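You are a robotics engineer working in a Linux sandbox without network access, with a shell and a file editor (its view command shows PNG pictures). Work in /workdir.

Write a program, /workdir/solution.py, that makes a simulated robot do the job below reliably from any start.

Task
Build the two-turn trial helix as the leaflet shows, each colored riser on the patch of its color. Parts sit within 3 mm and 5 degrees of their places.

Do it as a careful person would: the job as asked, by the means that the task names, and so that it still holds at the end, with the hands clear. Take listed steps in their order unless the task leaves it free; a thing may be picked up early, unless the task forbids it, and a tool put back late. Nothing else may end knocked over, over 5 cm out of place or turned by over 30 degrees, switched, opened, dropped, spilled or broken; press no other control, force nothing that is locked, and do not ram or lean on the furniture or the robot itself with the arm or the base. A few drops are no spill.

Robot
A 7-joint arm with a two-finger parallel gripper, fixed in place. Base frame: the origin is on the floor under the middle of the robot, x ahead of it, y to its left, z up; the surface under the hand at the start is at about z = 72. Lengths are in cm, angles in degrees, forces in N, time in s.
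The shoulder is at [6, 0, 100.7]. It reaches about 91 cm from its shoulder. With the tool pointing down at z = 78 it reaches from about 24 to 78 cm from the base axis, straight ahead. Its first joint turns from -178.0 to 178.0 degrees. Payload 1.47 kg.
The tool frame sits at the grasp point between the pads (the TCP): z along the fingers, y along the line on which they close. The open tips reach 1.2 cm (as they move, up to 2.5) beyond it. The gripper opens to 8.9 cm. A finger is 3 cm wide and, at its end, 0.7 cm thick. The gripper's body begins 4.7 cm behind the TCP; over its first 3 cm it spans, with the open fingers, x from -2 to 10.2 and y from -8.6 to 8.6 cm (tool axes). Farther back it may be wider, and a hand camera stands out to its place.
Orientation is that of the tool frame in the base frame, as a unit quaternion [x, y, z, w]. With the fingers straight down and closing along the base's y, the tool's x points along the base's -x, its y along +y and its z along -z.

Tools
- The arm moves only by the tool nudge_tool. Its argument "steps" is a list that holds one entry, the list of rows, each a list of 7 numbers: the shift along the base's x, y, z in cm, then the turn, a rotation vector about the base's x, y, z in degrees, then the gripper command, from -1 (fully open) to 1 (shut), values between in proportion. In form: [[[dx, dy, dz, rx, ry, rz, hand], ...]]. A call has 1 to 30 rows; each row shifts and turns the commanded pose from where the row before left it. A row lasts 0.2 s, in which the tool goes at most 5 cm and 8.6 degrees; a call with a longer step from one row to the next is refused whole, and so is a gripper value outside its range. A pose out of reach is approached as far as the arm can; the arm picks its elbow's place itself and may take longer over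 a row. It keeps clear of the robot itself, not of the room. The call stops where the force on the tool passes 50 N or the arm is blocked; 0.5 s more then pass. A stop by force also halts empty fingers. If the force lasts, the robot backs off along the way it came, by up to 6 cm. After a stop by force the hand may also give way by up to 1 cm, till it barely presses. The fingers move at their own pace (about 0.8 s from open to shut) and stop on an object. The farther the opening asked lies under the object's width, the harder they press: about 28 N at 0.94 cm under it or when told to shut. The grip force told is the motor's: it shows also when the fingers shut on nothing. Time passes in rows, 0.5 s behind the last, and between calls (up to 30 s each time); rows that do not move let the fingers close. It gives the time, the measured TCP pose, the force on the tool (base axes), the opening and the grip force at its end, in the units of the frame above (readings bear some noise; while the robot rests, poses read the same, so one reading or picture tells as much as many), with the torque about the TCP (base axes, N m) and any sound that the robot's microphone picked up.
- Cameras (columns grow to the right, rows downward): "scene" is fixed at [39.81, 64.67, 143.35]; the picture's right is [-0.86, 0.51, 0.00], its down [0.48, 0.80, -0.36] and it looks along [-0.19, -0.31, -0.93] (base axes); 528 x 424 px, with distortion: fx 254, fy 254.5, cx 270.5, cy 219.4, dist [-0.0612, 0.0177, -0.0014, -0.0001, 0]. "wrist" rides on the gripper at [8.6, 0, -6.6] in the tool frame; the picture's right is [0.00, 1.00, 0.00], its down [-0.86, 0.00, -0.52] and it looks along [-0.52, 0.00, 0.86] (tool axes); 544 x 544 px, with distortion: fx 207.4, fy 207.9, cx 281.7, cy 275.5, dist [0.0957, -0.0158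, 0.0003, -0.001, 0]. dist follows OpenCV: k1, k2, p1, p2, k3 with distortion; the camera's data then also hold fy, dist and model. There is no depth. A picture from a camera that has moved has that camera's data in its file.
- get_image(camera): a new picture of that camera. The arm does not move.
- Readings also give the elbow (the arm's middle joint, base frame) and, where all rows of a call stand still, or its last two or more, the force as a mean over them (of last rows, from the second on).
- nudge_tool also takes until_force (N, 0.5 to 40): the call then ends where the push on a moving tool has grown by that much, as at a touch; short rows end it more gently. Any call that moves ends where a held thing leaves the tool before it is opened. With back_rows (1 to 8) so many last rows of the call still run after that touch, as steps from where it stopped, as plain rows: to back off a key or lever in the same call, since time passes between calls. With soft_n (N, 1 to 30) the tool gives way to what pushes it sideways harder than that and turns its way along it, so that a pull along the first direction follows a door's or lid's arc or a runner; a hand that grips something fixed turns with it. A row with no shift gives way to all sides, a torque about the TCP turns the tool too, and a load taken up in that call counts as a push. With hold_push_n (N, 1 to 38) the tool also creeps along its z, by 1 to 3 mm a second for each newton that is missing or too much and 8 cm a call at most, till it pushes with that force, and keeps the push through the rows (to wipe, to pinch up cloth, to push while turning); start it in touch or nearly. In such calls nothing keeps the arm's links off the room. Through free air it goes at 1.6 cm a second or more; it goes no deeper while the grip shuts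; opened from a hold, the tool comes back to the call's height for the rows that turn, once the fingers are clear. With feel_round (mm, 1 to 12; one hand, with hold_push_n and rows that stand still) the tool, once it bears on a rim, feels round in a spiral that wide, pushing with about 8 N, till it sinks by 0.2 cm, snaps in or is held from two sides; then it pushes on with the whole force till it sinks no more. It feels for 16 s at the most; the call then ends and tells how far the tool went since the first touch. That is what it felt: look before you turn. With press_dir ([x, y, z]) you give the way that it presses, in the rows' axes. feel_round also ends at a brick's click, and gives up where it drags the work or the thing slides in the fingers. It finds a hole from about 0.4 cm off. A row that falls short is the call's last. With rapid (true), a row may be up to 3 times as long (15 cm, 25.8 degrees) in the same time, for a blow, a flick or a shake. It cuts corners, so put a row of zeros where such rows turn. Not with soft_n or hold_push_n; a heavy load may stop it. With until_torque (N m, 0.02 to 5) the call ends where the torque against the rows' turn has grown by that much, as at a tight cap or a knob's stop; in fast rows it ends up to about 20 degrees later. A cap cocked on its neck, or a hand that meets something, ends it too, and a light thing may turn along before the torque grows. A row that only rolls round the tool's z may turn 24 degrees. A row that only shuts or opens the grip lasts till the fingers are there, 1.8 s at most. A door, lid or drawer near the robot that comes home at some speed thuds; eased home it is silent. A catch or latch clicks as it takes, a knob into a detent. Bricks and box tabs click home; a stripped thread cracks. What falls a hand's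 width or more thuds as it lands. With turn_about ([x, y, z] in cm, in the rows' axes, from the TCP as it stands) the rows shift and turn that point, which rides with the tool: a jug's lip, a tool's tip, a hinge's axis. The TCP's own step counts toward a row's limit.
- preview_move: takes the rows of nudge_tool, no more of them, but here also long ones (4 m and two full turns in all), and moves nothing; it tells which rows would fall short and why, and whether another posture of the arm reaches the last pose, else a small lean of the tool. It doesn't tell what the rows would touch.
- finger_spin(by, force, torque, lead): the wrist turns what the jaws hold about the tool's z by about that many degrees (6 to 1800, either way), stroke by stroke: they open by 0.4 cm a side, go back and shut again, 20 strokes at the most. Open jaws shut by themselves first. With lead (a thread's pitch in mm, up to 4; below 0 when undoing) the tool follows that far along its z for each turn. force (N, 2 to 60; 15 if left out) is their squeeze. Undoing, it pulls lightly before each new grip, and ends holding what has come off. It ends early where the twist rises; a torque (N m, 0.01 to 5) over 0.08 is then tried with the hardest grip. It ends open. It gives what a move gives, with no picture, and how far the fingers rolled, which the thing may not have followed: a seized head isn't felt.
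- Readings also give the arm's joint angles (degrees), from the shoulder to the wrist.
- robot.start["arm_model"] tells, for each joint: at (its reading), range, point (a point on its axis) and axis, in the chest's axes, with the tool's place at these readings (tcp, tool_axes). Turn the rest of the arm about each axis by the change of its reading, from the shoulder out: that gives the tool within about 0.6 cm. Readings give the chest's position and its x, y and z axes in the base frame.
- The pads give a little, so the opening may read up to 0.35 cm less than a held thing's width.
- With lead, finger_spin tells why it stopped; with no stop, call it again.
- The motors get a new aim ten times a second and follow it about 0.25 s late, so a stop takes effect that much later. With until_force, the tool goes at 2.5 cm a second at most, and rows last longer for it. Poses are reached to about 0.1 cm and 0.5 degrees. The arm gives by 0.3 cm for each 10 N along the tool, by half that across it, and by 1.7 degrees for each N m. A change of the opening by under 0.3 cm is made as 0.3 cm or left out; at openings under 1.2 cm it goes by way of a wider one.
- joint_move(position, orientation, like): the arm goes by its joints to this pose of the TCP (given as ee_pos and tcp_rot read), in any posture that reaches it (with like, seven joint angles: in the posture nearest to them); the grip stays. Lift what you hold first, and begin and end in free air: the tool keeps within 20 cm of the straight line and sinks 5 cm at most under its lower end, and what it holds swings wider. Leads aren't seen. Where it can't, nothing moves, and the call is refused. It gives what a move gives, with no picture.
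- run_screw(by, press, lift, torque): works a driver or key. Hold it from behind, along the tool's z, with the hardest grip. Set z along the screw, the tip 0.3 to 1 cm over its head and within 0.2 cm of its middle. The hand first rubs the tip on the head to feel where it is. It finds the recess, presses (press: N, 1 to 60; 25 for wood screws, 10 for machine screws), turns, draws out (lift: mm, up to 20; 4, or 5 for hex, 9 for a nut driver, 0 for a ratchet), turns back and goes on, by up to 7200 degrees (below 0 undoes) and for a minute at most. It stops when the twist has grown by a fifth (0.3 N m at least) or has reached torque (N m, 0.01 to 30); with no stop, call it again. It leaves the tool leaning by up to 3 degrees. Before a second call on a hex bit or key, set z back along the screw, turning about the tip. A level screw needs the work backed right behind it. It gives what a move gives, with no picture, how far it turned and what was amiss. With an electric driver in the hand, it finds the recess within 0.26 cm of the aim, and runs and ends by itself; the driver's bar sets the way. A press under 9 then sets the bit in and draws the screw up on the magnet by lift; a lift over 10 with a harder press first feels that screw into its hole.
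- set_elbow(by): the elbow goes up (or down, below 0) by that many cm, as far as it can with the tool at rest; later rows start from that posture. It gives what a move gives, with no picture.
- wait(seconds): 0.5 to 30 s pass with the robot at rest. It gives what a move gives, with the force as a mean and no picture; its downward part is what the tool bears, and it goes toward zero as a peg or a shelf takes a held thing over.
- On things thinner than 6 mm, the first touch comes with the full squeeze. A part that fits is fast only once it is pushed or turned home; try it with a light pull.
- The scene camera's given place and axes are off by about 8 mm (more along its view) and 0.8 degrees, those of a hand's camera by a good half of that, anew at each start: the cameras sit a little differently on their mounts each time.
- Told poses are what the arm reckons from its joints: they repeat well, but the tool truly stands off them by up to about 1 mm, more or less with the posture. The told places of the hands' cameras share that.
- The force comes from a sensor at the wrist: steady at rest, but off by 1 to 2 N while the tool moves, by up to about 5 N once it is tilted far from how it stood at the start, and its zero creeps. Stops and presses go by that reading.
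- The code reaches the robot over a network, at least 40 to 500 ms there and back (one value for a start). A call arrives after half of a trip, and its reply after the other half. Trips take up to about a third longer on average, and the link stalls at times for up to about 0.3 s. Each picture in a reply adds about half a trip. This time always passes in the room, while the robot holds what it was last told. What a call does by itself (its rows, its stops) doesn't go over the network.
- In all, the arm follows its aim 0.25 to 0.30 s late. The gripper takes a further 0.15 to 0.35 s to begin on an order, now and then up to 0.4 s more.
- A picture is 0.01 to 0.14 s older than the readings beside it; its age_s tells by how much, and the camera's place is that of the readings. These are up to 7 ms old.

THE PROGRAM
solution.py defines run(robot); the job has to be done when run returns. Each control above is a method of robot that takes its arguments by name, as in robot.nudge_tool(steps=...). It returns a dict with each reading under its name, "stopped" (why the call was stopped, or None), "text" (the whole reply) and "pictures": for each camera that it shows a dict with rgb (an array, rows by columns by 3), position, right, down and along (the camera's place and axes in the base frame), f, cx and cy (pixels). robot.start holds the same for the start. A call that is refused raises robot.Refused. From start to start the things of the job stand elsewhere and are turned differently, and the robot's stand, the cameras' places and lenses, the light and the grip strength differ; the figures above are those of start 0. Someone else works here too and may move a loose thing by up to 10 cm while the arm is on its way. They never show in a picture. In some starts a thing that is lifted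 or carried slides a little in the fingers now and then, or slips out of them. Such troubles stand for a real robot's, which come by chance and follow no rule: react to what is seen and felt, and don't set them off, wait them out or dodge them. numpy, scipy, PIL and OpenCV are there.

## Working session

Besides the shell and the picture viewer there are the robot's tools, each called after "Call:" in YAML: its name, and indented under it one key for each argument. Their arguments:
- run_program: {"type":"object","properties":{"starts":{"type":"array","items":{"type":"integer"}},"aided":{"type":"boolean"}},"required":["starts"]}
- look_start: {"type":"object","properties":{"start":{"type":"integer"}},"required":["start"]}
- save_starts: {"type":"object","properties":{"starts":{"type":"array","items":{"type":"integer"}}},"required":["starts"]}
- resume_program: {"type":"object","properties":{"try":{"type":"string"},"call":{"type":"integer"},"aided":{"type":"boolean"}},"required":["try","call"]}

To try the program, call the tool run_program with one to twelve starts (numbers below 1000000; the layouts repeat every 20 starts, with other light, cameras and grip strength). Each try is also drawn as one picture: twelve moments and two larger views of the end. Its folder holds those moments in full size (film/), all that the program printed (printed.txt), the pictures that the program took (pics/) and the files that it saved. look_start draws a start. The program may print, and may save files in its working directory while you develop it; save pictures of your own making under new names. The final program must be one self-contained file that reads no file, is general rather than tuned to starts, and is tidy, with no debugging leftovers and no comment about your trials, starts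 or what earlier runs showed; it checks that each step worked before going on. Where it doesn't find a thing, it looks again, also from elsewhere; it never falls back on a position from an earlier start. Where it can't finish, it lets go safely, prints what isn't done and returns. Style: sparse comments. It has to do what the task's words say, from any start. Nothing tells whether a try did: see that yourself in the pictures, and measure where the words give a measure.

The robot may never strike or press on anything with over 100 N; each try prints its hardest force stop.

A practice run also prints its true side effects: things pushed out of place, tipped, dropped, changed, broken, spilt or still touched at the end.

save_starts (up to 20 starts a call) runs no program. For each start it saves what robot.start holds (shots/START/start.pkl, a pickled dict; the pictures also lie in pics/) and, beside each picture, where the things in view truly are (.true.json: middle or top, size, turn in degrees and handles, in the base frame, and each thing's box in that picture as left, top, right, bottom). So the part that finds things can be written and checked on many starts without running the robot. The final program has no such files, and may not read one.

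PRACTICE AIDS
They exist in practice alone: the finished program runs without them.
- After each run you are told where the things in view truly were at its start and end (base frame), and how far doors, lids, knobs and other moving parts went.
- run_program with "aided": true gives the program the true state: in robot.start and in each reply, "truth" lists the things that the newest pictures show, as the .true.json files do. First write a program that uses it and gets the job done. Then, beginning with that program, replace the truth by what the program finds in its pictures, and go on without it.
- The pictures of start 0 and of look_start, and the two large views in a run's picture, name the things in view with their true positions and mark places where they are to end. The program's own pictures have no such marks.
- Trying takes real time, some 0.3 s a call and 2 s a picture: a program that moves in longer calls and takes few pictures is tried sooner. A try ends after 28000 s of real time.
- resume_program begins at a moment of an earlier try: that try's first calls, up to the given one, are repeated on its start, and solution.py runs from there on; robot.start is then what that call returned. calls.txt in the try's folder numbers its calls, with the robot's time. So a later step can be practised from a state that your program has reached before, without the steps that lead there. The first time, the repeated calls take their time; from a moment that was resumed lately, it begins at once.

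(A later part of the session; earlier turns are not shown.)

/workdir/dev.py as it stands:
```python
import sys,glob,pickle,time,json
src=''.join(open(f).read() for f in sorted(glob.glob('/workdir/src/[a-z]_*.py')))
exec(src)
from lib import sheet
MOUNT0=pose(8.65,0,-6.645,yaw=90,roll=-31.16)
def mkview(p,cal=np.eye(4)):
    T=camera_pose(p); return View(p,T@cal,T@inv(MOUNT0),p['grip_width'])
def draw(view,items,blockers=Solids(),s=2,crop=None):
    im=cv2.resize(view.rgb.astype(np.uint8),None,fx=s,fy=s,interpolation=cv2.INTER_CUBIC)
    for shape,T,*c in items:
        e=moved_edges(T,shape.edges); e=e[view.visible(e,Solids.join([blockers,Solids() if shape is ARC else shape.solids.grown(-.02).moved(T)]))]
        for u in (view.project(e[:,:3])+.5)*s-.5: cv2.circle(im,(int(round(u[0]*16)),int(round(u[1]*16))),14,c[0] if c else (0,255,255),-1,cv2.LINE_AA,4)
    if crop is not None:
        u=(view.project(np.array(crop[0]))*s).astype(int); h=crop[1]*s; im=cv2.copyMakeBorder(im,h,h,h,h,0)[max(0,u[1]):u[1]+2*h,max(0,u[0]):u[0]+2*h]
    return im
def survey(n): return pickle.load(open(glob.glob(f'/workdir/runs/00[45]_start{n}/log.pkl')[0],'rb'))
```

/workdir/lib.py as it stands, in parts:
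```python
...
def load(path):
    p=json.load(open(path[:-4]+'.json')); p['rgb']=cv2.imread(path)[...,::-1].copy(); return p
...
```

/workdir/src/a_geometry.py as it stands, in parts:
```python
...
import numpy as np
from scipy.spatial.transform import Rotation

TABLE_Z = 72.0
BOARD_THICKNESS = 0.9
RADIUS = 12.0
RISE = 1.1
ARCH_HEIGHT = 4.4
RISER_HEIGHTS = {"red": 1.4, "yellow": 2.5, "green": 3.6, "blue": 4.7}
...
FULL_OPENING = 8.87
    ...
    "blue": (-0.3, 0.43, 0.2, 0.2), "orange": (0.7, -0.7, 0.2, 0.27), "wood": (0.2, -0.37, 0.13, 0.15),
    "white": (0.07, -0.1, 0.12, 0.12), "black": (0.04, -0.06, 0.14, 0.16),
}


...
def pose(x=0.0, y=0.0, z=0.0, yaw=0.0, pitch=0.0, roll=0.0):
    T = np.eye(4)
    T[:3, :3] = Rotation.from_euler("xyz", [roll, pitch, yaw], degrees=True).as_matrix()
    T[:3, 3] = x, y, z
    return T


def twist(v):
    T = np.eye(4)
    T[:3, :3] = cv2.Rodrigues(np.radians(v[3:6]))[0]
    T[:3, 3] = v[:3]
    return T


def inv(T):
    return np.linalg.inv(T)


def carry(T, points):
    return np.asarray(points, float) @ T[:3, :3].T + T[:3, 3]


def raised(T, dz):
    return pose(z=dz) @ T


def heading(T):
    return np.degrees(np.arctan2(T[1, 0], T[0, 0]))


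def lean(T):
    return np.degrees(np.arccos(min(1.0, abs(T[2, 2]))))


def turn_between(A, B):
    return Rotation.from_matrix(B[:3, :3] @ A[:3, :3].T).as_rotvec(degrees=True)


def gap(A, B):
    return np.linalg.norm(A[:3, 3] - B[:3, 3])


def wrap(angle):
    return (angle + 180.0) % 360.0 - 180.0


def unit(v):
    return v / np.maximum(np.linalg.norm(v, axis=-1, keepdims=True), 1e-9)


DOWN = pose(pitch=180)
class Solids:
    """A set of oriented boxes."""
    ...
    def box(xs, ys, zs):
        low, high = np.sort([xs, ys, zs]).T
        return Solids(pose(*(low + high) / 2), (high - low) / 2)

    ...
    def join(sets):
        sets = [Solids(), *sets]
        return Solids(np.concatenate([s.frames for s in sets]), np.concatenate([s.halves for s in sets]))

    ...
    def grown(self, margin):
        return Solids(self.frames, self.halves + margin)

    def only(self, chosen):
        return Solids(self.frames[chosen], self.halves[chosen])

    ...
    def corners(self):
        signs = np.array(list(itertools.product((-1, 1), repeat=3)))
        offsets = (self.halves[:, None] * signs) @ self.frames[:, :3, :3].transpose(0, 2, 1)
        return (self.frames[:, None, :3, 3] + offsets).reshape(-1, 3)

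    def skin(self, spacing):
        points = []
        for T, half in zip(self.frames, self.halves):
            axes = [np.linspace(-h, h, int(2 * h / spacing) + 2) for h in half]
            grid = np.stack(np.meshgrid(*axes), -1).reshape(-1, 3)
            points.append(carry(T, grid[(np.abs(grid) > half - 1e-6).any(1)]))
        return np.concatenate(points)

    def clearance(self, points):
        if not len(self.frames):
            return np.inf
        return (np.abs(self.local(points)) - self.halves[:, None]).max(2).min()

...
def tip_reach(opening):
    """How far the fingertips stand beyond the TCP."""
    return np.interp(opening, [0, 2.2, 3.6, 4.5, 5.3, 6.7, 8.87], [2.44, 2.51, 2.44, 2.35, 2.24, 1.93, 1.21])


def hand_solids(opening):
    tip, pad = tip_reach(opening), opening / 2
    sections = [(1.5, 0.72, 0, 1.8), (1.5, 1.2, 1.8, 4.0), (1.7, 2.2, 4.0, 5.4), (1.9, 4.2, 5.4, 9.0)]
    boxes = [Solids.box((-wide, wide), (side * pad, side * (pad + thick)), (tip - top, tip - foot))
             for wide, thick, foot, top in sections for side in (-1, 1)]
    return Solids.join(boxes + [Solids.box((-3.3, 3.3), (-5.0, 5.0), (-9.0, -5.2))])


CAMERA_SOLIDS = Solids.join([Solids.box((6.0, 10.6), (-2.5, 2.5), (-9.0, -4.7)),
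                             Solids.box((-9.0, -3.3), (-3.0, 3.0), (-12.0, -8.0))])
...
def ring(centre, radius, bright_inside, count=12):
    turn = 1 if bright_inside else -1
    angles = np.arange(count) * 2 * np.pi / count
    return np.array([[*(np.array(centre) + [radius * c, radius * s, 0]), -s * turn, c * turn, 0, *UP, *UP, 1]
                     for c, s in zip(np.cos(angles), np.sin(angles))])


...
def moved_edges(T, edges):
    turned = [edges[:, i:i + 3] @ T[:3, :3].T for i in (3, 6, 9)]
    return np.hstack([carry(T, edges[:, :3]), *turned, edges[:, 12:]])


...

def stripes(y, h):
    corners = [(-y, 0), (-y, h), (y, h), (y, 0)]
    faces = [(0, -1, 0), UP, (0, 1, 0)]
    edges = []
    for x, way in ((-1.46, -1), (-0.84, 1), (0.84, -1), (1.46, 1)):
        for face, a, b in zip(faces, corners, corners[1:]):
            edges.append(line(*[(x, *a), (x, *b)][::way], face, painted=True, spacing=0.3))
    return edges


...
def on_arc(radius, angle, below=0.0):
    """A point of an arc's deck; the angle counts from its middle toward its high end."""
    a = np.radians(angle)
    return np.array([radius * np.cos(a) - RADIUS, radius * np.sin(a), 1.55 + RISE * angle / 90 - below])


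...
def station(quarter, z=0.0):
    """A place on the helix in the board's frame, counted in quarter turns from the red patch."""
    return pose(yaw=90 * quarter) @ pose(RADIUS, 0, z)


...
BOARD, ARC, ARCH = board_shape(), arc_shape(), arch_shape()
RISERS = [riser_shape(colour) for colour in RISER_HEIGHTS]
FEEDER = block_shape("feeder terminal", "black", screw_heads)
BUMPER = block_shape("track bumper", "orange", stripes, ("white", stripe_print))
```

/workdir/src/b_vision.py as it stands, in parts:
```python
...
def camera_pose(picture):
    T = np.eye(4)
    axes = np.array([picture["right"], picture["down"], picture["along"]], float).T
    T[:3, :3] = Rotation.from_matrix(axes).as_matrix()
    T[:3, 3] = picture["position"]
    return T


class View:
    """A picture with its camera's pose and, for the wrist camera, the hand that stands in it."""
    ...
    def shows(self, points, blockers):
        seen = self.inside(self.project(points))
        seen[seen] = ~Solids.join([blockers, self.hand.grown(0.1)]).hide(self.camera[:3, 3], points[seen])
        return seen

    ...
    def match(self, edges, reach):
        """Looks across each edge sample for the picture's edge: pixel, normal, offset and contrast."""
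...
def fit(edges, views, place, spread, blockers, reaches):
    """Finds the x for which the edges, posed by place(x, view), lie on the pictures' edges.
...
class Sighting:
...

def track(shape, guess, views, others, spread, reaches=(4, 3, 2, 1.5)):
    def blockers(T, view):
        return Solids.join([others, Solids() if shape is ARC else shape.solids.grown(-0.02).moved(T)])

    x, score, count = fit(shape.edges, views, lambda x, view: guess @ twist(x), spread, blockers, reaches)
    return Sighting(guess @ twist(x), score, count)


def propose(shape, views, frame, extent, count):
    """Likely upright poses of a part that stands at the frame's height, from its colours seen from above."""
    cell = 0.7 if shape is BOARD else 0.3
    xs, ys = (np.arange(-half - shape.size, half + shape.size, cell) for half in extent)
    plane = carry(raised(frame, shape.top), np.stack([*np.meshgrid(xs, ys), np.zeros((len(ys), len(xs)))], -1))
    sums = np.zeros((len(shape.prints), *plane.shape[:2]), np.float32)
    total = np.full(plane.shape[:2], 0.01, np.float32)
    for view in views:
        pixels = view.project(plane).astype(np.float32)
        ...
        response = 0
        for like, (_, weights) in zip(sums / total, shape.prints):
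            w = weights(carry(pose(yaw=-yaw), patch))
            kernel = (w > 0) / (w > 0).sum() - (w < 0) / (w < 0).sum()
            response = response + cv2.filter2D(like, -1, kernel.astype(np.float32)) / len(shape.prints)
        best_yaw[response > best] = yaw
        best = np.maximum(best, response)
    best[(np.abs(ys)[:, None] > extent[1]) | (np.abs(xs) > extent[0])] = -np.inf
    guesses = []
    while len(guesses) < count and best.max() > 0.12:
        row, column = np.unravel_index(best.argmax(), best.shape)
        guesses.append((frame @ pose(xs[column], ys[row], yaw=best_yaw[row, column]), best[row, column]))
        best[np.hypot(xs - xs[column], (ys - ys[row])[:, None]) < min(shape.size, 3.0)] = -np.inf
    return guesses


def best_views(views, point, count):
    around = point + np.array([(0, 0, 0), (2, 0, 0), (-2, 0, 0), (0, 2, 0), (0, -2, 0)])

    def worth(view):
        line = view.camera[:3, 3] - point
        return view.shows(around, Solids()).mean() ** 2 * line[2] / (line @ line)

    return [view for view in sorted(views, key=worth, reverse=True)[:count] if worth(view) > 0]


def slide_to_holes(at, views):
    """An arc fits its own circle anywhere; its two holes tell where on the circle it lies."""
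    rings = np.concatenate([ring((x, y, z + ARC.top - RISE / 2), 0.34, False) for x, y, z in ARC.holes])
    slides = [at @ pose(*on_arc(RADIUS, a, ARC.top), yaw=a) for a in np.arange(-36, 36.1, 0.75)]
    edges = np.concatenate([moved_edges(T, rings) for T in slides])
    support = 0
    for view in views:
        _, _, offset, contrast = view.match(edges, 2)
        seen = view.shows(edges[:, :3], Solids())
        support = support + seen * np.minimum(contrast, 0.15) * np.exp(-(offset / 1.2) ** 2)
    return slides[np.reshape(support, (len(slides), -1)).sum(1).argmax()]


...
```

View /workdir/v/a.png

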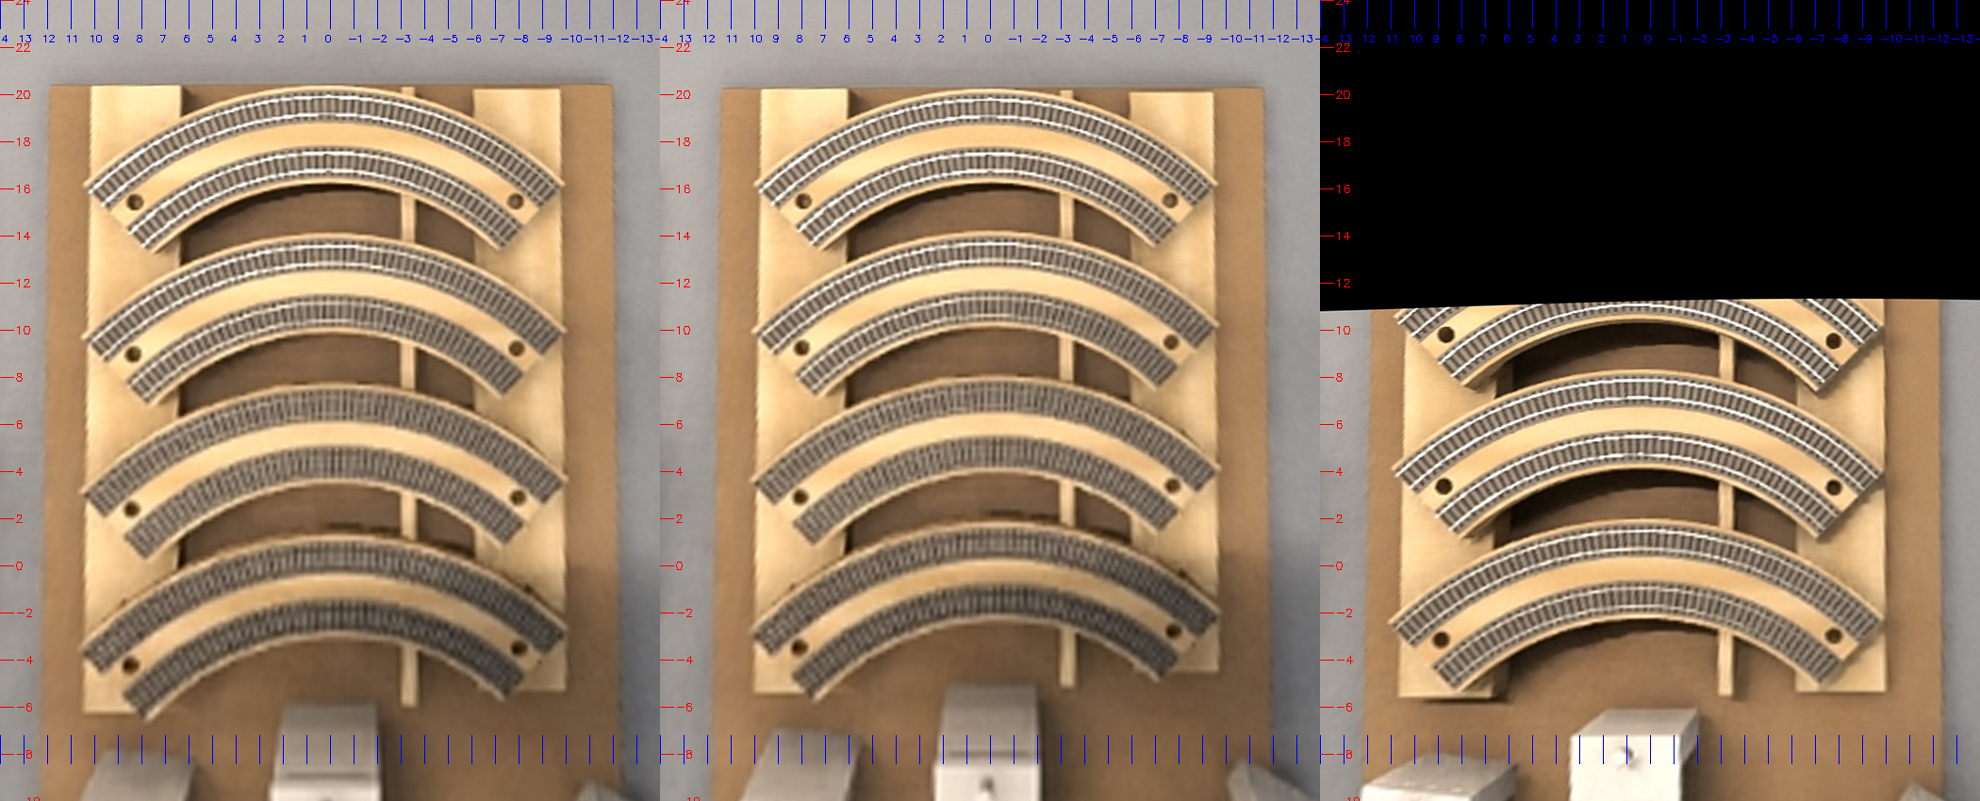

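```bash
cd /workdir && python3 - <<'EOF'
s=open('src/a_geometry.py').read()
s=s.replace('''"black": (0.04, -0.06, 0.14, 0.16),
''','''"black": (0.04, -0.06, 0.14, 0.16),
    "brass": (0.23, -0.55, 0.15, 0.2),
''')
s=s.replace('''def stripes(y, h):''','''def screw_print(points):
    x, y = np.abs(points[..., 0]), np.abs(points[..., 1])
    off = np.hypot(x - 1.15, y)
    return (off < 0.4) * 1.0 - ((off > 0.6) & (x < 1.7) & (y < 0.8))


def stripes(y, h):''')
s=s.replace('"black", screw_heads)','"black", screw_heads, ("brass", screw_print))')
s=s.replace('''def lean(T):''','''def levelled(T):
    return pose(*T[:3, 3], yaw=heading(T))


def lean(T):''')
s=s.replace("return np.degrees(np.arccos(min(1.0, abs(T[2, 2]))))","return np.degrees(np.arccos(np.clip(T[2, 2], -1, 1)))")
s+='''
RACK_PITCH = 6.12
RACK_SLOT = Solids.join([Solids.box((-5.4, 2.2), ys, (-1.2, top))
                         for ys, top in (((-10, -6), 0), ((-3.65, -2.95), 0.85), ((6, 10), RISE))])


def leaflet_steps():
    """The parts in the leaflet's order, each with its place in the board's frame."""
    def level(n):
        return RISER_HEIGHTS["red"] + RISE * n

    def arcs(*numbers):
        return [(ARC, station(n + 0.5, level(n))) for n in numbers]

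    def arches(*numbers):
        return [(ARCH, station(n, level(n) - ARCH_HEIGHT)) for n in numbers]

    return [*[(riser, station(n)) for n, riser in enumerate(RISERS)], *arcs(0, 1, 2),
            (FEEDER, station(0, level(0)) @ pose(y=-1)), *arches(4), *arcs(3), *arches(5, 6, 7), *arcs(4, 5, 6),
            *arches(8), *arcs(7), (BUMPER, station(8, level(8)) @ pose(y=1))]


STEPS = leaflet_steps()
'''
open('src/a_geometry.py','w').write(s)

s=open('src/b_vision.py').read()
i=s.index('def track('); j=s.index('def propose(')
s=s[:i]+'''def track(shape, guess, views, others, spread, reaches=(4, 3, 2, 1.5), pivot=None):
    """Fits a part near the guess; the spread counts along and about the pivot's axes."""
    pivot = guess if pivot is None else pivot
    rest = inv(pivot) @ guess

    def place(x, view=None):
        return pivot @ twist(x) @ rest

    def blockers(T, view):
        return Solids.join([others, shape.solids.grown(-0.03).moved(T)])

    x, score, count = fit(shape.edges, views, place, spread, blockers, reaches)
    return Sighting(place(x), score, count)


'''+s[j:]
s=s.replace("def propose(shape, views, frame, extent, count):","def propose(shape, views, frame, extent):")
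i=s.index('    guesses = []\n'); j=s.index('def best_views')
s=s[:i]+'''    while best.max() > 0.1:
        row, column = np.unravel_index(best.argmax(), best.shape)
        yield frame @ pose(xs[column], ys[row], yaw=best_yaw[row, column])
        best[np.hypot(xs - xs[column], (ys - ys[row])[:, None]) < min(shape.size, 3.0)] = -np.inf


'''+s[j:]
i=s.index('def slide_to_holes')
s=s[:i]+'''def slide_to_holes(at, views, others, span):
    """An arc fits its own circle anywhere; its two holes tell where on the circle it lies."""
    rings = np.concatenate([ring((x, y, z + ARC.top - RISE / 2), 0.34, False) for x, y, z in ARC.holes])
    slides = [at @ pose(*on_arc(RADIUS, a, ARC.top), yaw=a) for a in np.arange(-span, span + 0.1, 0.4)]
    edges = np.concatenate([moved_edges(T, rings) for T in slides])
    support = 0
    for view in views:
        _, _, offset, contrast = view.match(edges, 3)
        seen = view.shows(edges[:, :3], others)
        support = support + seen * np.minimum(contrast, 0.15) * np.exp(-(offset / 1.8) ** 2)
    return slides[np.reshape(support, (len(slides), -1)).sum(1).argmax()]


def settle(shape, guess, views, others):
    """The best fit near a rough guess."""
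    loose, wide = (1, 1, 1, 8, 8, 10), (7, 5, 4, 3, 2, 1.5)
    found = track(shape, guess, views, others, loose, wide)
    if shape is ARC:
        return track(shape, slide_to_holes(found.at, views, others, 36), views, others, loose)
    middle = pose(z=shape.top)
    for yaw, roll in itertools.product((0, -25, 25), (0, -20, 20)):
        if found.score < 0.65 and (yaw or roll):
            start = guess @ middle @ pose(yaw=yaw, roll=roll) @ inv(middle)
            found = max(found, track(shape, start, views, others, loose, wide), key=lambda s: s.score)
    return found


def track_in_hand(shape, guess, view):
    """Fits a held part, which can slide between the pads and turn about their common axis."""
    spread = (0.6, 0.15, 0.6, 1.0, 6, 4 if shape is ARC else 1.0)

    def attempt(start):
        found = track(shape, start, [view], Solids(), spread, (12, 8, 5, 3, 2, 1.5), view.tool)
        if shape is ARC:
            start = slide_to_holes(found.at, [view], Solids(), 12)
            other = track(shape, start, [view], Solids(), spread, pivot=view.tool)
            return max(found, other, key=lambda s: s.score)
        return found

    best = attempt(guess)
    for x, z, pitch in itertools.product((0, -0.7, 0.7), (0, 0.7), (0, -10, 10)):
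        if best.score < 0.6:
            start = view.tool @ pose(x, 0, z, pitch=pitch) @ inv(view.tool) @ guess
            best = max(best, attempt(start), key=lambda s: s.score)
    return best
'''
open('src/b_vision.py','w').write(s)
EOF
cat > src/c_arm.py <<'EOF'


# ---------------------------------------------------------------- the arm

SHOULDER = np.array([6.0, 0.0, 100.7])
LONGEST_STRETCH = 63.6


class Setback(Exception):
    """A step didn't go as meant and has to be tried again."""


def stretch(tool):
    """The distance from the shoulder to the wrist joint that a tool pose needs."""
    line = carry(tool, (0, 0, -24.7)) - SHOULDER
    along = line @ tool[:3, 2]
    return np.hypot(np.linalg.norm(line - along * tool[:3, 2]) - 7.6, along)


def azimuth(tool):
    x, y, _ = carry(tool, (0, 0, -24.7)) - SHOULDER
    return np.degrees(np.arctan2(y, x))


def wrist_roll(tool):
    return wrap(azimuth(tool) - heading(tool @ DOWN) - 180)


def within_reach(tool):
    inward = pose(*-0.25 * unit((tool[:3, 3] - SHOULDER) * (1, 1, 0)))
    for _ in range(200):
        if stretch(tool) > LONGEST_STRETCH + 0.3:
            tool = inward @ tool
    return tool


def blend(A, B, share):
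    T = twist([0, 0, 0, *turn_between(A, B) * share]) @ A
    T[:3, 3] = A[:3, 3] + share * (B[:3, 3] - A[:3, 3])
    return T


def eased(distance, angle):
    """The shares of a move that its rows reach, with a soft start and end."""
    shares = np.linspace(0, 1, int(max(distance / 3.0, angle / 5.5)) + 3)[1:]
    return shares * shares * (3 - 2 * shares)


def straight(A, B):
    return [blend(A, B, s) for s in eased(gap(A, B), np.linalg.norm(turn_between(A, B)))]


class Arm:
    def __init__(self, robot):
        self.robot = robot
        self.note(robot.start)
        self.asked = FULL_OPENING
        self.mount = inv(self.at) @ camera_pose(robot.start["pictures"]["wrist"])
        self.mount_error = np.eye(4)

    def note(self, reply):
        self.at = pose(*reply["ee_pos"])
        self.at[:3, :3] = Rotation.from_quat(reply["tcp_rot"]).as_matrix()
        self.opening, self.roll = reply["grip_width"], reply["joint angles"][6]

    def view_of(self, picture):
        told = camera_pose(picture)
        self.at = told @ inv(self.mount)
        return View(picture, told @ self.mount_error, self.at, self.opening)

    def look(self):
        return self.view_of(self.robot.get_image(camera="wrist")["pictures"]["wrist"])

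    def send(self, steps, **options):
        """Runs the steps with the present grip; False if the robot stopped short."""
        hand = float(np.clip(1 - 2 * self.asked / FULL_OPENING, -1, 1))
        rows = [[*map(float, step), hand] for step in steps]
        for first in range(0, len(rows), 30):
            reply = self.robot.nudge_tool(steps=[rows[first:first + 30]], **options)
            self.note(reply)
            if reply["stopped"]:
                return False
        return True

    def follow(self, poses, **options):
        steps = []
        for A, B in itertools.pairwise([self.at, *poses]):
            turn = turn_between(A, B)
            pieces = int(max(gap(A, B) / 4.9, np.linalg.norm(turn) / 8.5)) + 1
            steps += [np.r_[B[:3, 3] - A[:3, 3], turn] / pieces] * pieces
        return self.send(steps, **options)

    def glide(self, poses):
        if not self.follow(poses):
            raise Setback("the arm was stopped on its way")
        if gap(self.at, poses[-1]) > 0.8 or np.linalg.norm(turn_between(self.at, poses[-1])) > 3:
            raise Setback("the arm fell short of its aim")

    def move(self, target):
        self.glide(straight(self.at, target))

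    def feel(self, target, step, force):
        """Goes toward the target in short rows; False if it met something first."""
        count = int(gap(self.at, target) / step) + 1
        return self.follow([blend(self.at, target, (i + 1) / count) for i in range(count)], until_force=force)

    def grip(self, opening):
        self.asked = opening
        self.send(np.zeros((3, 6)))

    def swing(self, target):
        """Poses from here to the target that turn the wrist the way its range allows."""
        now = self.roll + wrap(wrist_roll(self.at) - self.roll)
        rolls = [r for r in wrist_roll(target) + np.array([-360, 0, 360]) if abs(r) < 184]
        turn = wrap(azimuth(target) - azimuth(self.at)) + now - min(rolls, key=lambda r: abs(r - now))
        unturned = twist([0, 0, 0, 0, 0, -turn]) @ target
        unturned[:3, 3] = target[:3, 3]
        tilt = np.linalg.norm(turn_between(self.at, unturned))
        poses = []
        for share in eased(gap(self.at, target), np.hypot(turn, tilt)):
            T = blend(self.at, unturned, share)
            T[:3, :3] = pose(yaw=turn * share)[:3, :3] @ T[:3, :3]
            poses.append(T)
        return poses

    def travel(self, target, obstacles, load=Solids()):
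        """Goes to the target over everything on the way; the load is given in the tool's frame."""
        body = Solids.join([hand_solids(self.opening), CAMERA_SOLIDS, load]).corners()
        poses = [self.at, *self.swing(target)]
        height = max(self.at[2, 3], target[2, 3])
        for T in poses:
            points = carry(T, body)
            for frame, half in zip(obstacles.frames, np.abs(obstacles.frames[:, :3, :3]) @ obstacles.halves[..., None]):
                over = (np.abs(points[:, :2] - frame[:2, 3]) < half[:2, 0] + 3.5).all(1)
                if over.any():
                    height = max(height, T[2, 3] + frame[2, 3] + half[2, 0] + 1.5 - points[over, 2].min())
        cruise = [within_reach(raised(T, height - T[2, 3])) for T in poses]
        rise = straight(self.at, cruise[0]) if gap(self.at, cruise[0]) > 0.01 else []
        sink = straight(cruise[-1], target) if gap(cruise[-1], target) > 0.01 else []
        self.glide(rise + cruise[1:] + sink)
EOF
cat > src/d_holds.py <<'EOF'


# ---------------------------------------------------------------- ways to hold a part

PLAY = 1.1


class Hold:
    """A pose of the tool in a part's frame, with the width between the pads."""

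    def __init__(self, cost, tool, width):
        self.cost, self.tool, self.width = cost, tool, width


@functools.cache
def holds(shape):
    if shape is ARC:
        spots = [(abs(a) / 12, pose(*on_arc(RADIUS - 0.05, a), yaw=a + 90), 4.1) for a in range(-30, 31, 5)]
        depths = [(0, 1.2), (0.4, 0.9), (1.5, 0.6)]
    elif shape in (FEEDER, BUMPER):
        spots = [(abs(y), pose(0, y, shape.top, 90), 3.8) for y in (0, -0.6, 0.6, -0.95, 0.95, -1.25, 1.25)]
        spots += [(abs(x) / 2, pose(x, 0, shape.top), 1.85) for x in (0, -1, 1, -2, 2)]
        depths = [(0, 1.05), (0.4, 0.8), (1.5, 0.55)]
    else:
        spots = [(abs(x) / 2, pose(x, 0, shape.top), 4.0) for x in (0, -1.2, 1.2, -2.4, 2.4)]
        spots += [(2.5, pose(0, 0, shape.top, 90), 7.3)]
        depths = [(0, 1.8), (0.3, 1.3), (0.6, 0.9)]
    found = []
    for (cost, spot, width), (shallow, depth), flip, tilt in itertools.product(spots, depths, (0, 180),
                                                                              range(-32, 33, 8)):
        tool = spot @ pose(z=-depth, yaw=flip) @ DOWN @ pose(pitch=tilt) @ pose(z=-tip_reach(width))
        found.append(Hold(cost + shallow + abs(tilt) / 20 + (tilt / 24) ** 2, tool, width))
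    return found


@functools.cache
def hand_points(width):
    hand = hand_solids(width + PLAY).moved(pose(z=tip_reach(width) - tip_reach(width + PLAY)))
    tips = np.arange(len(hand.frames)) < 2
    return hand.only(tips).skin(0.45), Solids.join([hand.only(~tips), CAMERA_SOLIDS]).skin(1.1)


def strain(tool):
    """The cost of a tool pose for the arm, infinite out of reach."""
    reach, roll = max(stretch(tool), stretch(raised(tool, 4))), abs(wrist_roll(tool))
    if reach > LONGEST_STRETCH:
        return np.inf
    return max(0, reach - 62) * 0.7 + max(0, roll - 150) * 0.08 + roll * 0.001


def crowding(tool, width, obstacles):
    """The cost of the room that the opened hand has there and on its way up, infinite with none."""
    tips, body = (carry(tool, points) for points in hand_points(width))
    tips = np.concatenate([tips + (0, 0, z) for z in (0, 1.5)])
    room = obstacles.near(tips.mean(0), 7).clearance(tips)
    if room > 0.08:
        room = min(room, obstacles.near(tool[:3, 3], 15).clearance(body) - 0.1)
    return np.inf if room <= 0.08 else 12 * max(0.0, 0.45 - room)


def options(shape, at, goal):
    """The holds that the arm reaches where the part is and at its goal, cheapest first."""
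    found = []
    for hold in holds(shape):
        cost = hold.cost + strain(at @ hold.tool) + max(0, lean(at @ hold.tool @ DOWN) - 10) / 30
        if cost < np.inf:
            found += [(cost + strain(goal @ turn @ hold.tool), hold, turn) for turn in shape.turns]
    return sorted((option for option in found if option[0] < np.inf), key=lambda option: option[0])


def choose_hold(shape, at, goal, obstacles):
    """The best hold for taking a part to a goal, as cost, hold and the part's turn there, or None."""
    best = None
    around_part = Solids.join([obstacles, shape.solids.moved(at)])
    for cost, hold, turn in options(shape, at, goal):
        if best and cost >= best[0]:
            break
        cost += crowding(at @ hold.tool, hold.width, around_part)
        if cost < np.inf:
            cost += crowding(goal @ turn @ hold.tool, hold.width, obstacles)
        if cost < (best[0] if best else np.inf):
            best = cost, hold, turn
    return best
EOF
cat > src/e_job.py <<'EOF'


# ---------------------------------------------------------------- what is on the table

FOUND, GONE = 0.5, 0.36


class Part:
    """A part that has been seen; `home` is its place in the board's frame once it is built in."""

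    def __init__(self, shape, at):
        self.shape, self.at, self.home = shape, at, None

    @property
    def solids(self):
        return self.shape.solids.moved(self.at)

    @property
    def middle(self):
        return carry(self.at, (0, 0, self.shape.top))


class Bench:
    """Keeps track of the board, the racks and the parts."""

    def __init__(self, arm):
        self.arm, self.board, self.parts, self.slots = arm, None, [], []
        self.table = pose(z=TABLE_Z)

    def loose(self, shape=None):
        return [p for p in self.parts if p.home is None and shape in (None, p.shape)]

    def built(self):
        return [p for p in self.parts if p.home is not None]

    def missing(self, shape):
        return sum(s is shape for s, _ in STEPS) - sum(p.shape is shape for p in self.parts)

    def solids(self, *without):
        return Solids.join([p.solids for p in self.parts if p not in without])

    def obstacles(self, *without):
        trays = Solids.box((-150, 150), (-150, 150), (-2, 0.6)).moved(self.table)
        board = Solids() if self.board is None else BOARD.solids.moved(self.board)
        return Solids.join([trays, board, self.solids(*without), *[RACK_SLOT.moved(T) for T in self.slots]])

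    def look_down(self, x, y, turn=0.0, height=19.0, tilt=12.0):
        """A picture with the camera over a point of the table's frame."""
        if self.arm.asked < FULL_OPENING:
            self.arm.grip(FULL_OPENING)
        tool = self.table @ pose(x, y, height, turn + 180) @ DOWN @ pose(pitch=tilt) @ pose(x=-8.6)
        self.arm.travel(within_reach(tool), self.obstacles())
        return self.arm.look()

    def set_table(self, board):
        """The table's frame: under the board's middle, x along the board's edge that leads away from the robot."""
        away = np.degrees(np.arctan2(board[1, 3], board[0, 3]))
        yaw = away + (heading(board) - away) % 90 - 45
        self.table = pose(*board[:2, 3], board[2, 3] - BOARD_THICKNESS, yaw)

    def find_board(self, views):
        """Finds the board, and from it how the wrist camera truly sits."""
        level = TABLE_Z + BOARD_THICKNESS
        for turn in (-50, 50, 0, None):
            frame = pose(*self.arm.at[:2, 3], level)
            for rough in itertools.islice(propose(BOARD, views, frame, (60, 60)), 1):
                self.set_table(rough)
                near = [self.look_down(2, 0, -90, 14, 0), self.look_down(0, 0, 90, 14, 25),
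                        self.look_down(4, 0, 0, 12, 15), self.look_down(6, 4, 0, 20, -10)]
                for guess in itertools.islice(propose(BOARD, near, pose(*rough[:3, 3]), (12, 12)), 1):
                    if self.calibrate(guess, near):
                        return near
            if turn is not None:
                self.table = pose(z=TABLE_Z, yaw=azimuth(self.arm.at) + turn)
                views = [*views, self.look_down(50, 0, height=29)]
        raise Setback("the baseboard was not found")

    def calibrate(self, guess, views):
        def place(x, view):
            return view.camera @ inv(twist(x[6:])) @ inv(view.camera) @ guess @ twist(x[:6])

        spread = (1, 1, 0.5, 0.3, 0.3, 3, 0.5, 0.5, 0.5, 0.7, 0.7, 0.7)
        x, score, _ = fit(BOARD.edges, views, place, spread, lambda T, view: self.solids(), (14, 10, 7, 4, 3, 2, 1.5))
        if score < FOUND:
            return False
        self.board = levelled(guess @ twist(x[:6]))
        self.set_table(self.board)
        self.arm.mount_error = self.arm.mount_error @ twist(x[6:])
        for view in views:
            view.camera = view.camera @ twist(x[6:])
        return True

    def discover(self, views, centre, extent):
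        """Adds the missing parts that the views show around a point of the table's frame."""
        for shape in [*RISERS, ARCH, ARC, BUMPER, FEEDER]:
            if not self.missing(shape):
                continue
            rest = 1.1 if shape is ARC else BOARD_THICKNESS if shape in RISERS else 0.4
            guesses = propose(shape, views, self.table @ pose(*centre, rest), extent)
            fresh = (guess for guess in guesses if not self.taken(shape, guess))
            for guess in itertools.islice(fresh, self.missing(shape) + 12):
                near = best_views(views, carry(guess, (0, 0, shape.top)), 4)
                found = settle(shape, guess, near, self.solids().near(guess[:3, 3], 15)) if near else None
                if found and found.score > FOUND and found.count > 70 and not self.taken(shape, found.at):
                    self.parts.append(Part(shape, found.at))
                if not self.missing(shape):
                    break

    def taken(self, shape, at):
        return self.solids().clearance(carry(at, [(0, 0, shape.top - 0.25)])) < 0.4

    def survey(self):
        spots = [(-11, y) for y in (0, -20, -40)] + [(9, y) for y in (-38, -19, 0, 19, 38)] + [(-11, 40), (-11, 20)]
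        views = [self.look_down(*spot) for spot in spots]
        self.discover(views, (-2, 0), (28, 58))
        arcs = [levelled(p.at) for p in self.loose(ARC)]
        for A, B in itertools.permutations(arcs, 2):
            x, y, _ = (inv(A) @ B)[:3, 3]
            if abs(y) < 1 and abs(abs(x) - RACK_PITCH) < 1 and all(gap(A, slot) > 3 for slot in self.slots):
                self.slots.append(raised(A, self.table[2, 3] + 1.2 - A[2, 3]))

    def search(self, point):
        """Looks for the missing parts around a point."""
        x, y, _ = carry(inv(self.table), point)
        views = [self.look_down(x + dx, y + dy) for dx, dy in ((-5, -8), (6, 0), (-5, 8))]
        self.discover(views, (x, y), (16, 16))

    def review(self, view, held=None):
        """Forgets the loose parts that the view doesn't show in their places, and gives them."""
        gone = []
        for part in self.loose():
            if part is not held and np.linalg.norm(part.middle - view.camera[:3, 3]) < 27:
                found = track(part.shape, part.at, [view], self.solids(part), (0.2, 0.2, 0.2, 2, 2, 2))
                if found.score < GONE and found.count > 0.3 * len(part.shape.edges):
                    gone.append(part)
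        self.parts = [p for p in self.parts if p not in gone]
        return gone

    def align(self, views, point):
        """Fits the board with what is built on it, by the edges around a point."""
        members = [Part(BOARD, self.board), *self.built()]
        edges = np.concatenate([moved_edges(p.at, p.shape.edges) for p in members])
        edges = edges[np.linalg.norm(edges[:, :2] - point[:2], axis=1) < 22]
        pivot, blockers = pose(*point), self.solids().grown(-0.03)

        def place(x, view=None):
            return pivot @ twist(x) @ inv(pivot)

        x, score, count = fit(edges, views, place, (0.3, 0.3, 0.1, 0.03, 0.03, 0.6), lambda T, view: blockers,
                              (6, 4, 3, 2, 1.5))
        if score > GONE:
            self.shift(levelled(place(x) @ self.board) @ inv(self.board))
        return score > GONE

    def shift(self, motion):
        self.board = motion @ self.board
        for part in self.built():
            part.at = motion @ part.at


# ---------------------------------------------------------------- building

class Builder:
    def __init__(self, robot):
        self.arm = Arm(robot)
        self.bench = Bench(self.arm)
        self.held, self.hold, self.in_hand = None, None, None

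    def prepare(self, pictures):
        views = [View(pictures["scene"], camera_pose(pictures["scene"])), self.arm.view_of(pictures["wrist"])]
        self.bench.find_board(views)
        self.bench.survey()

    def select(self, number):
        """The loose part that suits a step best; arcs are shared out so that the far ones stay reachable."""
        bench = self.bench
        shape, home = STEPS[number]
        if not bench.loose(shape):
            bench.survey()
        parts = bench.loose(shape)
        if not parts:
            raise Setback(f"no loose {shape.name} was found")
        plans = [choose_hold(shape, p.at, bench.board @ home, bench.obstacles(p)) for p in parts]
        costs = [plan[0] if plan else 100.0 for plan in plans]
        if shape is ARC:
            later = [bench.board @ place for s, place in STEPS[number + 1:] if s is ARC]
            table = [costs] + [[next((o[0] for o in options(ARC, p.at, goal)), 50.0) for p in parts] for goal in later]
            return parts[linear_sum_assignment(np.array(table[:len(parts)]))[1][0]]
        return parts[int(np.argmin(costs))]

    def inspect(self, part, goal):
        """Looks at a part from over its hold until that hold stands; gives the hold and the turn at the goal."""
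        arm, bench = self.arm, self.bench
        for _ in range(4):
            plan = choose_hold(part.shape, part.at, goal, bench.obstacles(part))
            if plan is None:
                raise Setback(f"there is no way to hold the {part.shape.name}")
            over = raised(part.at @ plan[1].tool, 6)
            arm.asked = FULL_OPENING
            arm.travel(within_reach(over), bench.obstacles())
            view = arm.look()
            found = track(part.shape, part.at, [view], bench.solids(part), (0.4, 0.4, 0.15, 2, 2, 4), (9, 6, 4, 3, 2, 1.5))
            if part.shape is ARC or found.score < 0.6:
                found = max(found, settle(part.shape, part.at, [view], bench.solids(part)), key=lambda s: s.score)
            moved = gap(found.at, part.at)
            if found.score < FOUND:
                bench.parts.remove(part)
                bench.search(part.middle)
                raise Setback(f"the {part.shape.name} is no longer in its place")
            part.at = found.at
            near = [p for p in bench.review(view, part) if gap(p.at, part.at) < 24]
            for other in near[:2]:
                bench.search(other.middle)
            if not near and moved < 0.8:
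                return plan[1:]
        raise Setback(f"the {part.shape.name} could not be seen well")

    def pick(self, part, hold):
        arm = self.arm
        tool = part.at @ hold.tool
        arm.asked = hold.width + PLAY
        arm.move(raised(tool, max(3.0, min(6.0, arm.at[2, 3] - tool[2, 3]))))
        arm.grip(arm.asked)
        if not arm.feel(tool, 0.4, 7) and gap(arm.at, tool) > 0.3:
            arm.move(raised(arm.at, 5))
            raise Setback(f"the fingers met something at the {part.shape.name}")
        arm.grip(max(0.0, hold.width - 1.3))
        if abs(arm.opening + 0.15 - hold.width) > 0.45:
            arm.grip(hold.width + PLAY)
            arm.move(raised(arm.at, 5))
            raise Setback(f"the fingers missed the {part.shape.name}")
        self.held, self.hold, self.in_hand = part, hold, inv(hold.tool)
        arm.move(raised(arm.at, 2.5))

    def holding(self):
        return self.held is not None and self.arm.opening > self.hold.width - 0.7

    def see_held(self):
        """A picture in which the held part is measured anew."""
        part, view = self.held, self.arm.look()
        found = track_in_hand(part.shape, view.tool @ self.in_hand, view)
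        if not self.holding() or found.score < GONE:
            raise Setback(f"the {part.shape.name} is not in the fingers as it should be")
        part.at, self.in_hand = found.at, inv(view.tool) @ found.at
        return view

    def seat_of(self, shape, home, views):
        """Where a part's holes meet the pins that are to take them, as these truly stand."""
        bench = self.bench
        holes = carry(home, shape.holes)
        pins = carry(bench.board, holes)
        stands = [p for p in bench.built() if p.shape is ARCH or p.shape in RISERS]
        for hole, pin in zip(holes, pins):
            if hole[2] > 0.1:
                stand = min(stands, key=lambda p: np.linalg.norm(carry(p.home, (0, 0, p.shape.top)) - hole))
                found = track(stand.shape, stand.at, views, bench.solids(stand), (0.04, 0.04, 0.01, 0.1, 0.1, 0.5), (3, 2, 1.5))
                at = found.at if found.score > FOUND else stand.at
                pin[:2] = carry(at @ inv(stand.home), hole)[:2]
        seat = bench.board @ home
        if len(pins) == 2:
            (ax, ay), (bx, by) = np.diff(carry(seat, shape.holes), axis=0)[0, :2], np.diff(pins, axis=0)[0, :2]
            seat = seat @ pose(yaw=np.degrees(np.arctan2(ax * by - ay * bx, ax * bx + ay * by)))
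        return pose(*(pins - carry(seat, shape.holes)).mean(0)) @ seat

    def hover(self, home, height):
        """Brings the held part to a height over its pins and looks until it is in line; gives its seat."""
        arm, part = self.arm, self.held
        for _ in range(4):
            view = self.see_held()
            if not self.bench.align([view], (self.bench.board @ home)[:3, 3]):
                raise Setback("the baseboard is not where it was")
            seat = self.seat_of(part.shape, home, [view])
            above = raised(seat, height)
            off = carry(above, part.shape.holes) - carry(part.at, part.shape.holes)
            if np.abs(off[:, :2]).max() < 0.25 and np.abs(off[:, 2]).max() < 0.3 and lean(part.at) < 3:
                return seat
            level = raised(above, max(0.0, -off[:, 2].max()))
            tool = above @ inv(self.in_hand)
            arm.glide(straight(arm.at, level @ inv(self.in_hand)) + straight(level @ inv(self.in_hand), tool))
        raise Setback(f"the {part.shape.name} could not be brought in line")

    def insert(self, home):
        arm, bench, part = self.arm, self.bench, self.held
        shape = part.shape
        start = raised(bench.board @ home, shape.pin + 2.5) @ inv(self.in_hand)
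        arm.travel(start, bench.obstacles(part), shape.solids.moved(self.in_hand))
        for x, y in ((0, 0), (0, 0), (0.12, 0), (-0.12, 0), (0, 0.12), (0, -0.12), (0.15, 0.15), (-0.15, -0.15)):
            seat = self.hover(home, shape.pin + 0.45)
            tool = seat @ pose(x, y) @ inv(self.in_hand)
            arm.move(raised(tool, shape.pin + 0.3))
            arm.feel(raised(tool, -0.2), 0.1, 5)
            if not self.holding() or arm.at[2, 3] - tool[2, 3] < 0.35:
                return seat
            arm.move(raised(arm.at, tool[2, 3] + shape.pin + 0.45 - arm.at[2, 3]))
        raise Setback(f"the {shape.name} does not go onto its pins")

    def release(self):
        self.arm.grip(self.hold.width + PLAY)
        self.held.at = self.arm.at @ self.in_hand
        self.held = None
        self.arm.move(within_reach(raised(self.arm.at, 6)))

    def confirm(self, part, home, seat):
        """Checks in a picture that the part sits in its place, and counts it as built."""
        bench = self.bench
        self.arm.grip(FULL_OPENING)
        view = self.arm.look()
        part.at, before = seat, bench.board
        bench.align([view], seat[:3, 3])
        part.at = bench.board @ inv(before) @ seat
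        found = track(part.shape, part.at, [view], bench.solids(part), (0.2, 0.2, 0.2, 1, 1, 2), (6, 4, 3, 2, 1.5))
        off = inv(bench.board @ home) @ found.at
        if found.score < FOUND or np.linalg.norm(off[:3, 3]) > 0.3 or max(lean(off), abs(heading(off))) > 4.5:
            part.at = found.at
            raise Setback(f"the {part.shape.name} does not sit in its place")
        part.at, part.home = raised(levelled(found.at), -off[2, 3]), home

    def build(self, number):
        part, home = self.select(number), STEPS[number][1]
        hold, turn = self.inspect(part, self.bench.board @ home)
        self.pick(part, hold)
        seat = self.insert(home @ turn)
        self.release()
        self.confirm(part, home @ turn, seat)


def run(robot):
    builder = Builder(robot)
    builder.prepare(robot.start["pictures"])
    for number in range(len(STEPS)):
        for _ in range(3):
            try:
                builder.build(number)
                break
            except Setback as setback:
                print(f"step {number + 1}: {setback}")
                if builder.held:
                    return
        else:
            return
EOF
sed -i 's/^from scipy.spatial.transform import Rotation/from scipy.optimize import linear_sum_assignment\nfrom scipy.spatial.transform import Rotation/' src/a_geometry.py
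cat > t_plan.py <<'EOF'
from dev import *
cals=pickle.load(open('cals.pkl','rb'))
out={}
for n in map(int,sys.argv[1:]):
    L=survey(n); cal,B=cals[n]; V=[mkview(p,cal) for p in L]
    b=Bench(None); b.board=levelled(B); b.set_table(b.board); it=iter(V); b.look_down=lambda *a:next(it)
    t0=time.time(); b.survey(); t1=time.time()
    out[n]=(b.board,[(p.shape.name,p.at) for p in b.parts],b.slots)
    J=Builder.__new__(Builder); J.bench=b; txt=[]
    miss=[s.name for s in dict(STEPS) if b.missing(s)]
    for k,(shape,home) in enumerate(STEPS):
        if not b.loose(shape): txt.append('--'); continue
        p=J.select(k); plan=choose_hold(shape,p.at,b.board@home,b.obstacles(p))
        txt.append(shape.name[:2]+('%.1f'%plan[0] if plan else 'XXX')); p.at=b.board@home; p.home=home
    print(n,round(heading(b.table)),miss,len(b.slots),round(t1-t0),round(time.time()-t1),' '.join(txt),flush=True)
pickle.dump(out,open(f'det{sys.argv[1]}.pkl','wb'))
EOF
export OMP_NUM_THREADS=1 OPENBLAS_NUM_THREADS=1; python3 t_plan.py 0 1 2 3 4 5 6 7 8 9 > /tmp/a.txt & python3 t_plan.py 10 11 12 13 14 15 16 17 18 19 > /tmp/b.txt; wait; cat /tmp/a.txt /tmp/b.txt
```

```text
0 45 [] 8 18 33 re0.7 ye0.7 gr0.1 bl0.1 ro0.4 ro0.4 ro0.4 fe2.3 ar0.1 ro0.3 ar0.1 ar0.1 ar0.1 ro0.4 ro0.5 ro0.4 ar0.1 ro2.1 tr1.4
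1 48 [] 8 15 37 re1.0 ye0.7 gr0.1 bl0.1 ro0.4 ro0.8 ro0.4 fe1.4 ar0.1 ro0.4 ar0.1 ar0.1 ar0.7 ro0.4 ro0.5 ro0.4 ar0.1 ro0.4 tr1.3
2 46 [] 8 12 22 re0.7 ye0.4 gr0.1 bl0.1 ro0.4 ro0.3 ro0.4 fe1.4 ar0.0 ro0.5 ar0.1 ar0.1 ar0.1 ro0.4 ro0.5 ro0.4 ar0.7 ro2.6 tr1.3
3 45 [] 8 13 33 re0.8 ye0.7 gr0.1 bl0.0 ro0.4 ro0.4 ro0.4 fe5.7 ar0.1 ro0.3 ar0.1 ar0.1 ar0.1 ro0.4 ro0.6 ro3.1 ar0.1 ro7.6 tr4.2
4 46 [] 8 12 48 re0.6 ye0.7 gr0.1 bl0.1 ro0.4 ro0.3 ro0.3 fe5.4 ar0.1 ro0.3 ar0.1 ar0.1 ar0.1 ro0.4 ro0.5 ro1.8 ar0.1 ro4.9 tr1.3
5 48 [] 8 9 29 re0.7 ye0.7 gr0.1 bl0.1 ro0.4 ro0.3 ro0.4 fe1.4 ar0.1 ro0.4 ar0.1 ar0.1 ar0.1 ro0.7 ro0.5 ro0.4 ar0.1 ro1.9 tr1.3
6 46 [] 8 8 32 re0.6 ye0.7 gr0.1 bl0.1 ro0.4 ro0.4 ro0.6 fe2.9 ar0.1 ro0.5 ar0.1 ar0.1 ar0.1 ro0.5 ro0.3 ro2.6 ar0.1 ro4.3 tr3.0
7 43 [] 8 8 20 re1.4 ye0.4 gr0.1 bl0.1 ro0.5 ro0.5 ro0.4 fe1.4 ar0.1 ro0.5 ar0.1 ar0.1 ar0.1 ro0.6 ro2.6 ro5.2 ar0.1 ro6.4 tr1.3
8 46 [] 8 6 25 re0.8 ye0.6 gr0.1 bl0.1 ro0.3 ro0.4 ro0.3 fe2.9 ar0.1 ro0.5 ar0.1 ar0.1 ar0.1 ro1.0 ro0.5 ro0.3 ar0.1 ro3.0 tr1.3
9 47 [] 8 7 31 re0.7 ye0.6 gr0.0 bl0.1 ro0.3 ro0.4 ro1.2 fe1.3 ar0.1 ro0.5 ar0.1 ar0.1 ar0.1 ro1.6 ro9.4 ro14.0 ar0.1 roXXX tr1.9
10 45 [] 8 16 25 re1.1 ye0.6 gr0.1 bl0.1 ro0.4 ro0.4 ro0.6 fe4.0 ar0.1 ro0.3 ar0.1 ar0.1 ar0.1 ro0.4 ro0.9 ro8.0 ar0.1 ro2.9 tr1.3
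11 45 [] 8 13 30 re0.7 ye0.7 gr0.1 bl0.1 ro0.4 ro0.4 ro0.4 fe1.4 ar0.1 ro0.4 ar0.1 ar0.1 ar0.1 ro0.4 ro1.9 ro1.5 ar0.5 ro4.7 tr3.5
12 48 [] 8 17 33 re1.2 ye0.7 gr0.1 bl0.1 ro0.4 ro0.4 ro0.4 fe3.0 ar0.0 ro0.5 ar0.1 ar0.1 ar0.1 ro0.5 ro0.3 ro0.5 ar1.0 ro3.2 tr1.3
13 43 [] 7 11 20 re0.9 ye0.5 gr0.1 bl0.1 ro0.4 ro0.3 ro0.4 fe1.4 ar0.1 ro0.5 ar0.1 ar0.1 ar0.4 ro0.5 ro0.4 ro1.4 ar0.1 roXXX tr1.3
14 44 [] 8 14 29 re1.6 ye0.3 gr0.0 bl0.1 ro0.3 ro0.5 ro0.3 fe3.5 ar0.1 ro0.4 ar0.1 ar0.1 ar0.1 ro0.3 ro1.0 ro1.2 ar0.1 ro3.2 tr4.3
15 47 [] 8 12 22 re0.7 ye0.7 gr0.1 bl0.0 ro0.4 ro0.3 ro0.4 fe1.3 ar0.1 ro0.3 ar0.1 ar0.5 ar0.1 ro0.4 ro0.4 ro0.5 ar0.7 ro2.1 tr1.3
16 45 [] 8 13 29 re0.7 ye0.7 gr0.6 bl0.1 ro0.4 ro0.3 ro0.9 fe1.3 ar0.1 ro3.0 ar0.1 ar0.1 ar0.1 ro1.6 ro7.0 roXXX ar0.1 roXXX tr1.3
17 38 [] 8 11 24 re1.3 ye0.7 gr0.1 bl0.0 ro0.4 ro0.5 ro0.4 fe2.6 ar0.1 ro0.5 ar0.1 ar0.1 ar0.1 ro0.5 ro2.9 ro8.1 ar0.1 ro10.8 tr1.3
18 47 [] 8 6 24 re2.2 ye0.4 gr0.1 bl0.1 ro0.4 ro0.4 ro0.6 fe1.4 ar0.0 ro0.3 ar0.1 ar0.1 ar0.1 ro0.6 ro0.5 ro1.2 ar0.1 ro4.1 tr1.3
19 44 [] 8 7 23 re0.8 ye0.7 gr0.1 bl0.0 ro0.4 ro0.3 ro0.5 fe3.4 ar0.1 ro0.3 ar0.1 ar0.1 ar0.1 ro0.4 ro0.5 ro0.4 ar0.1 ro2.0 tr3.7
```

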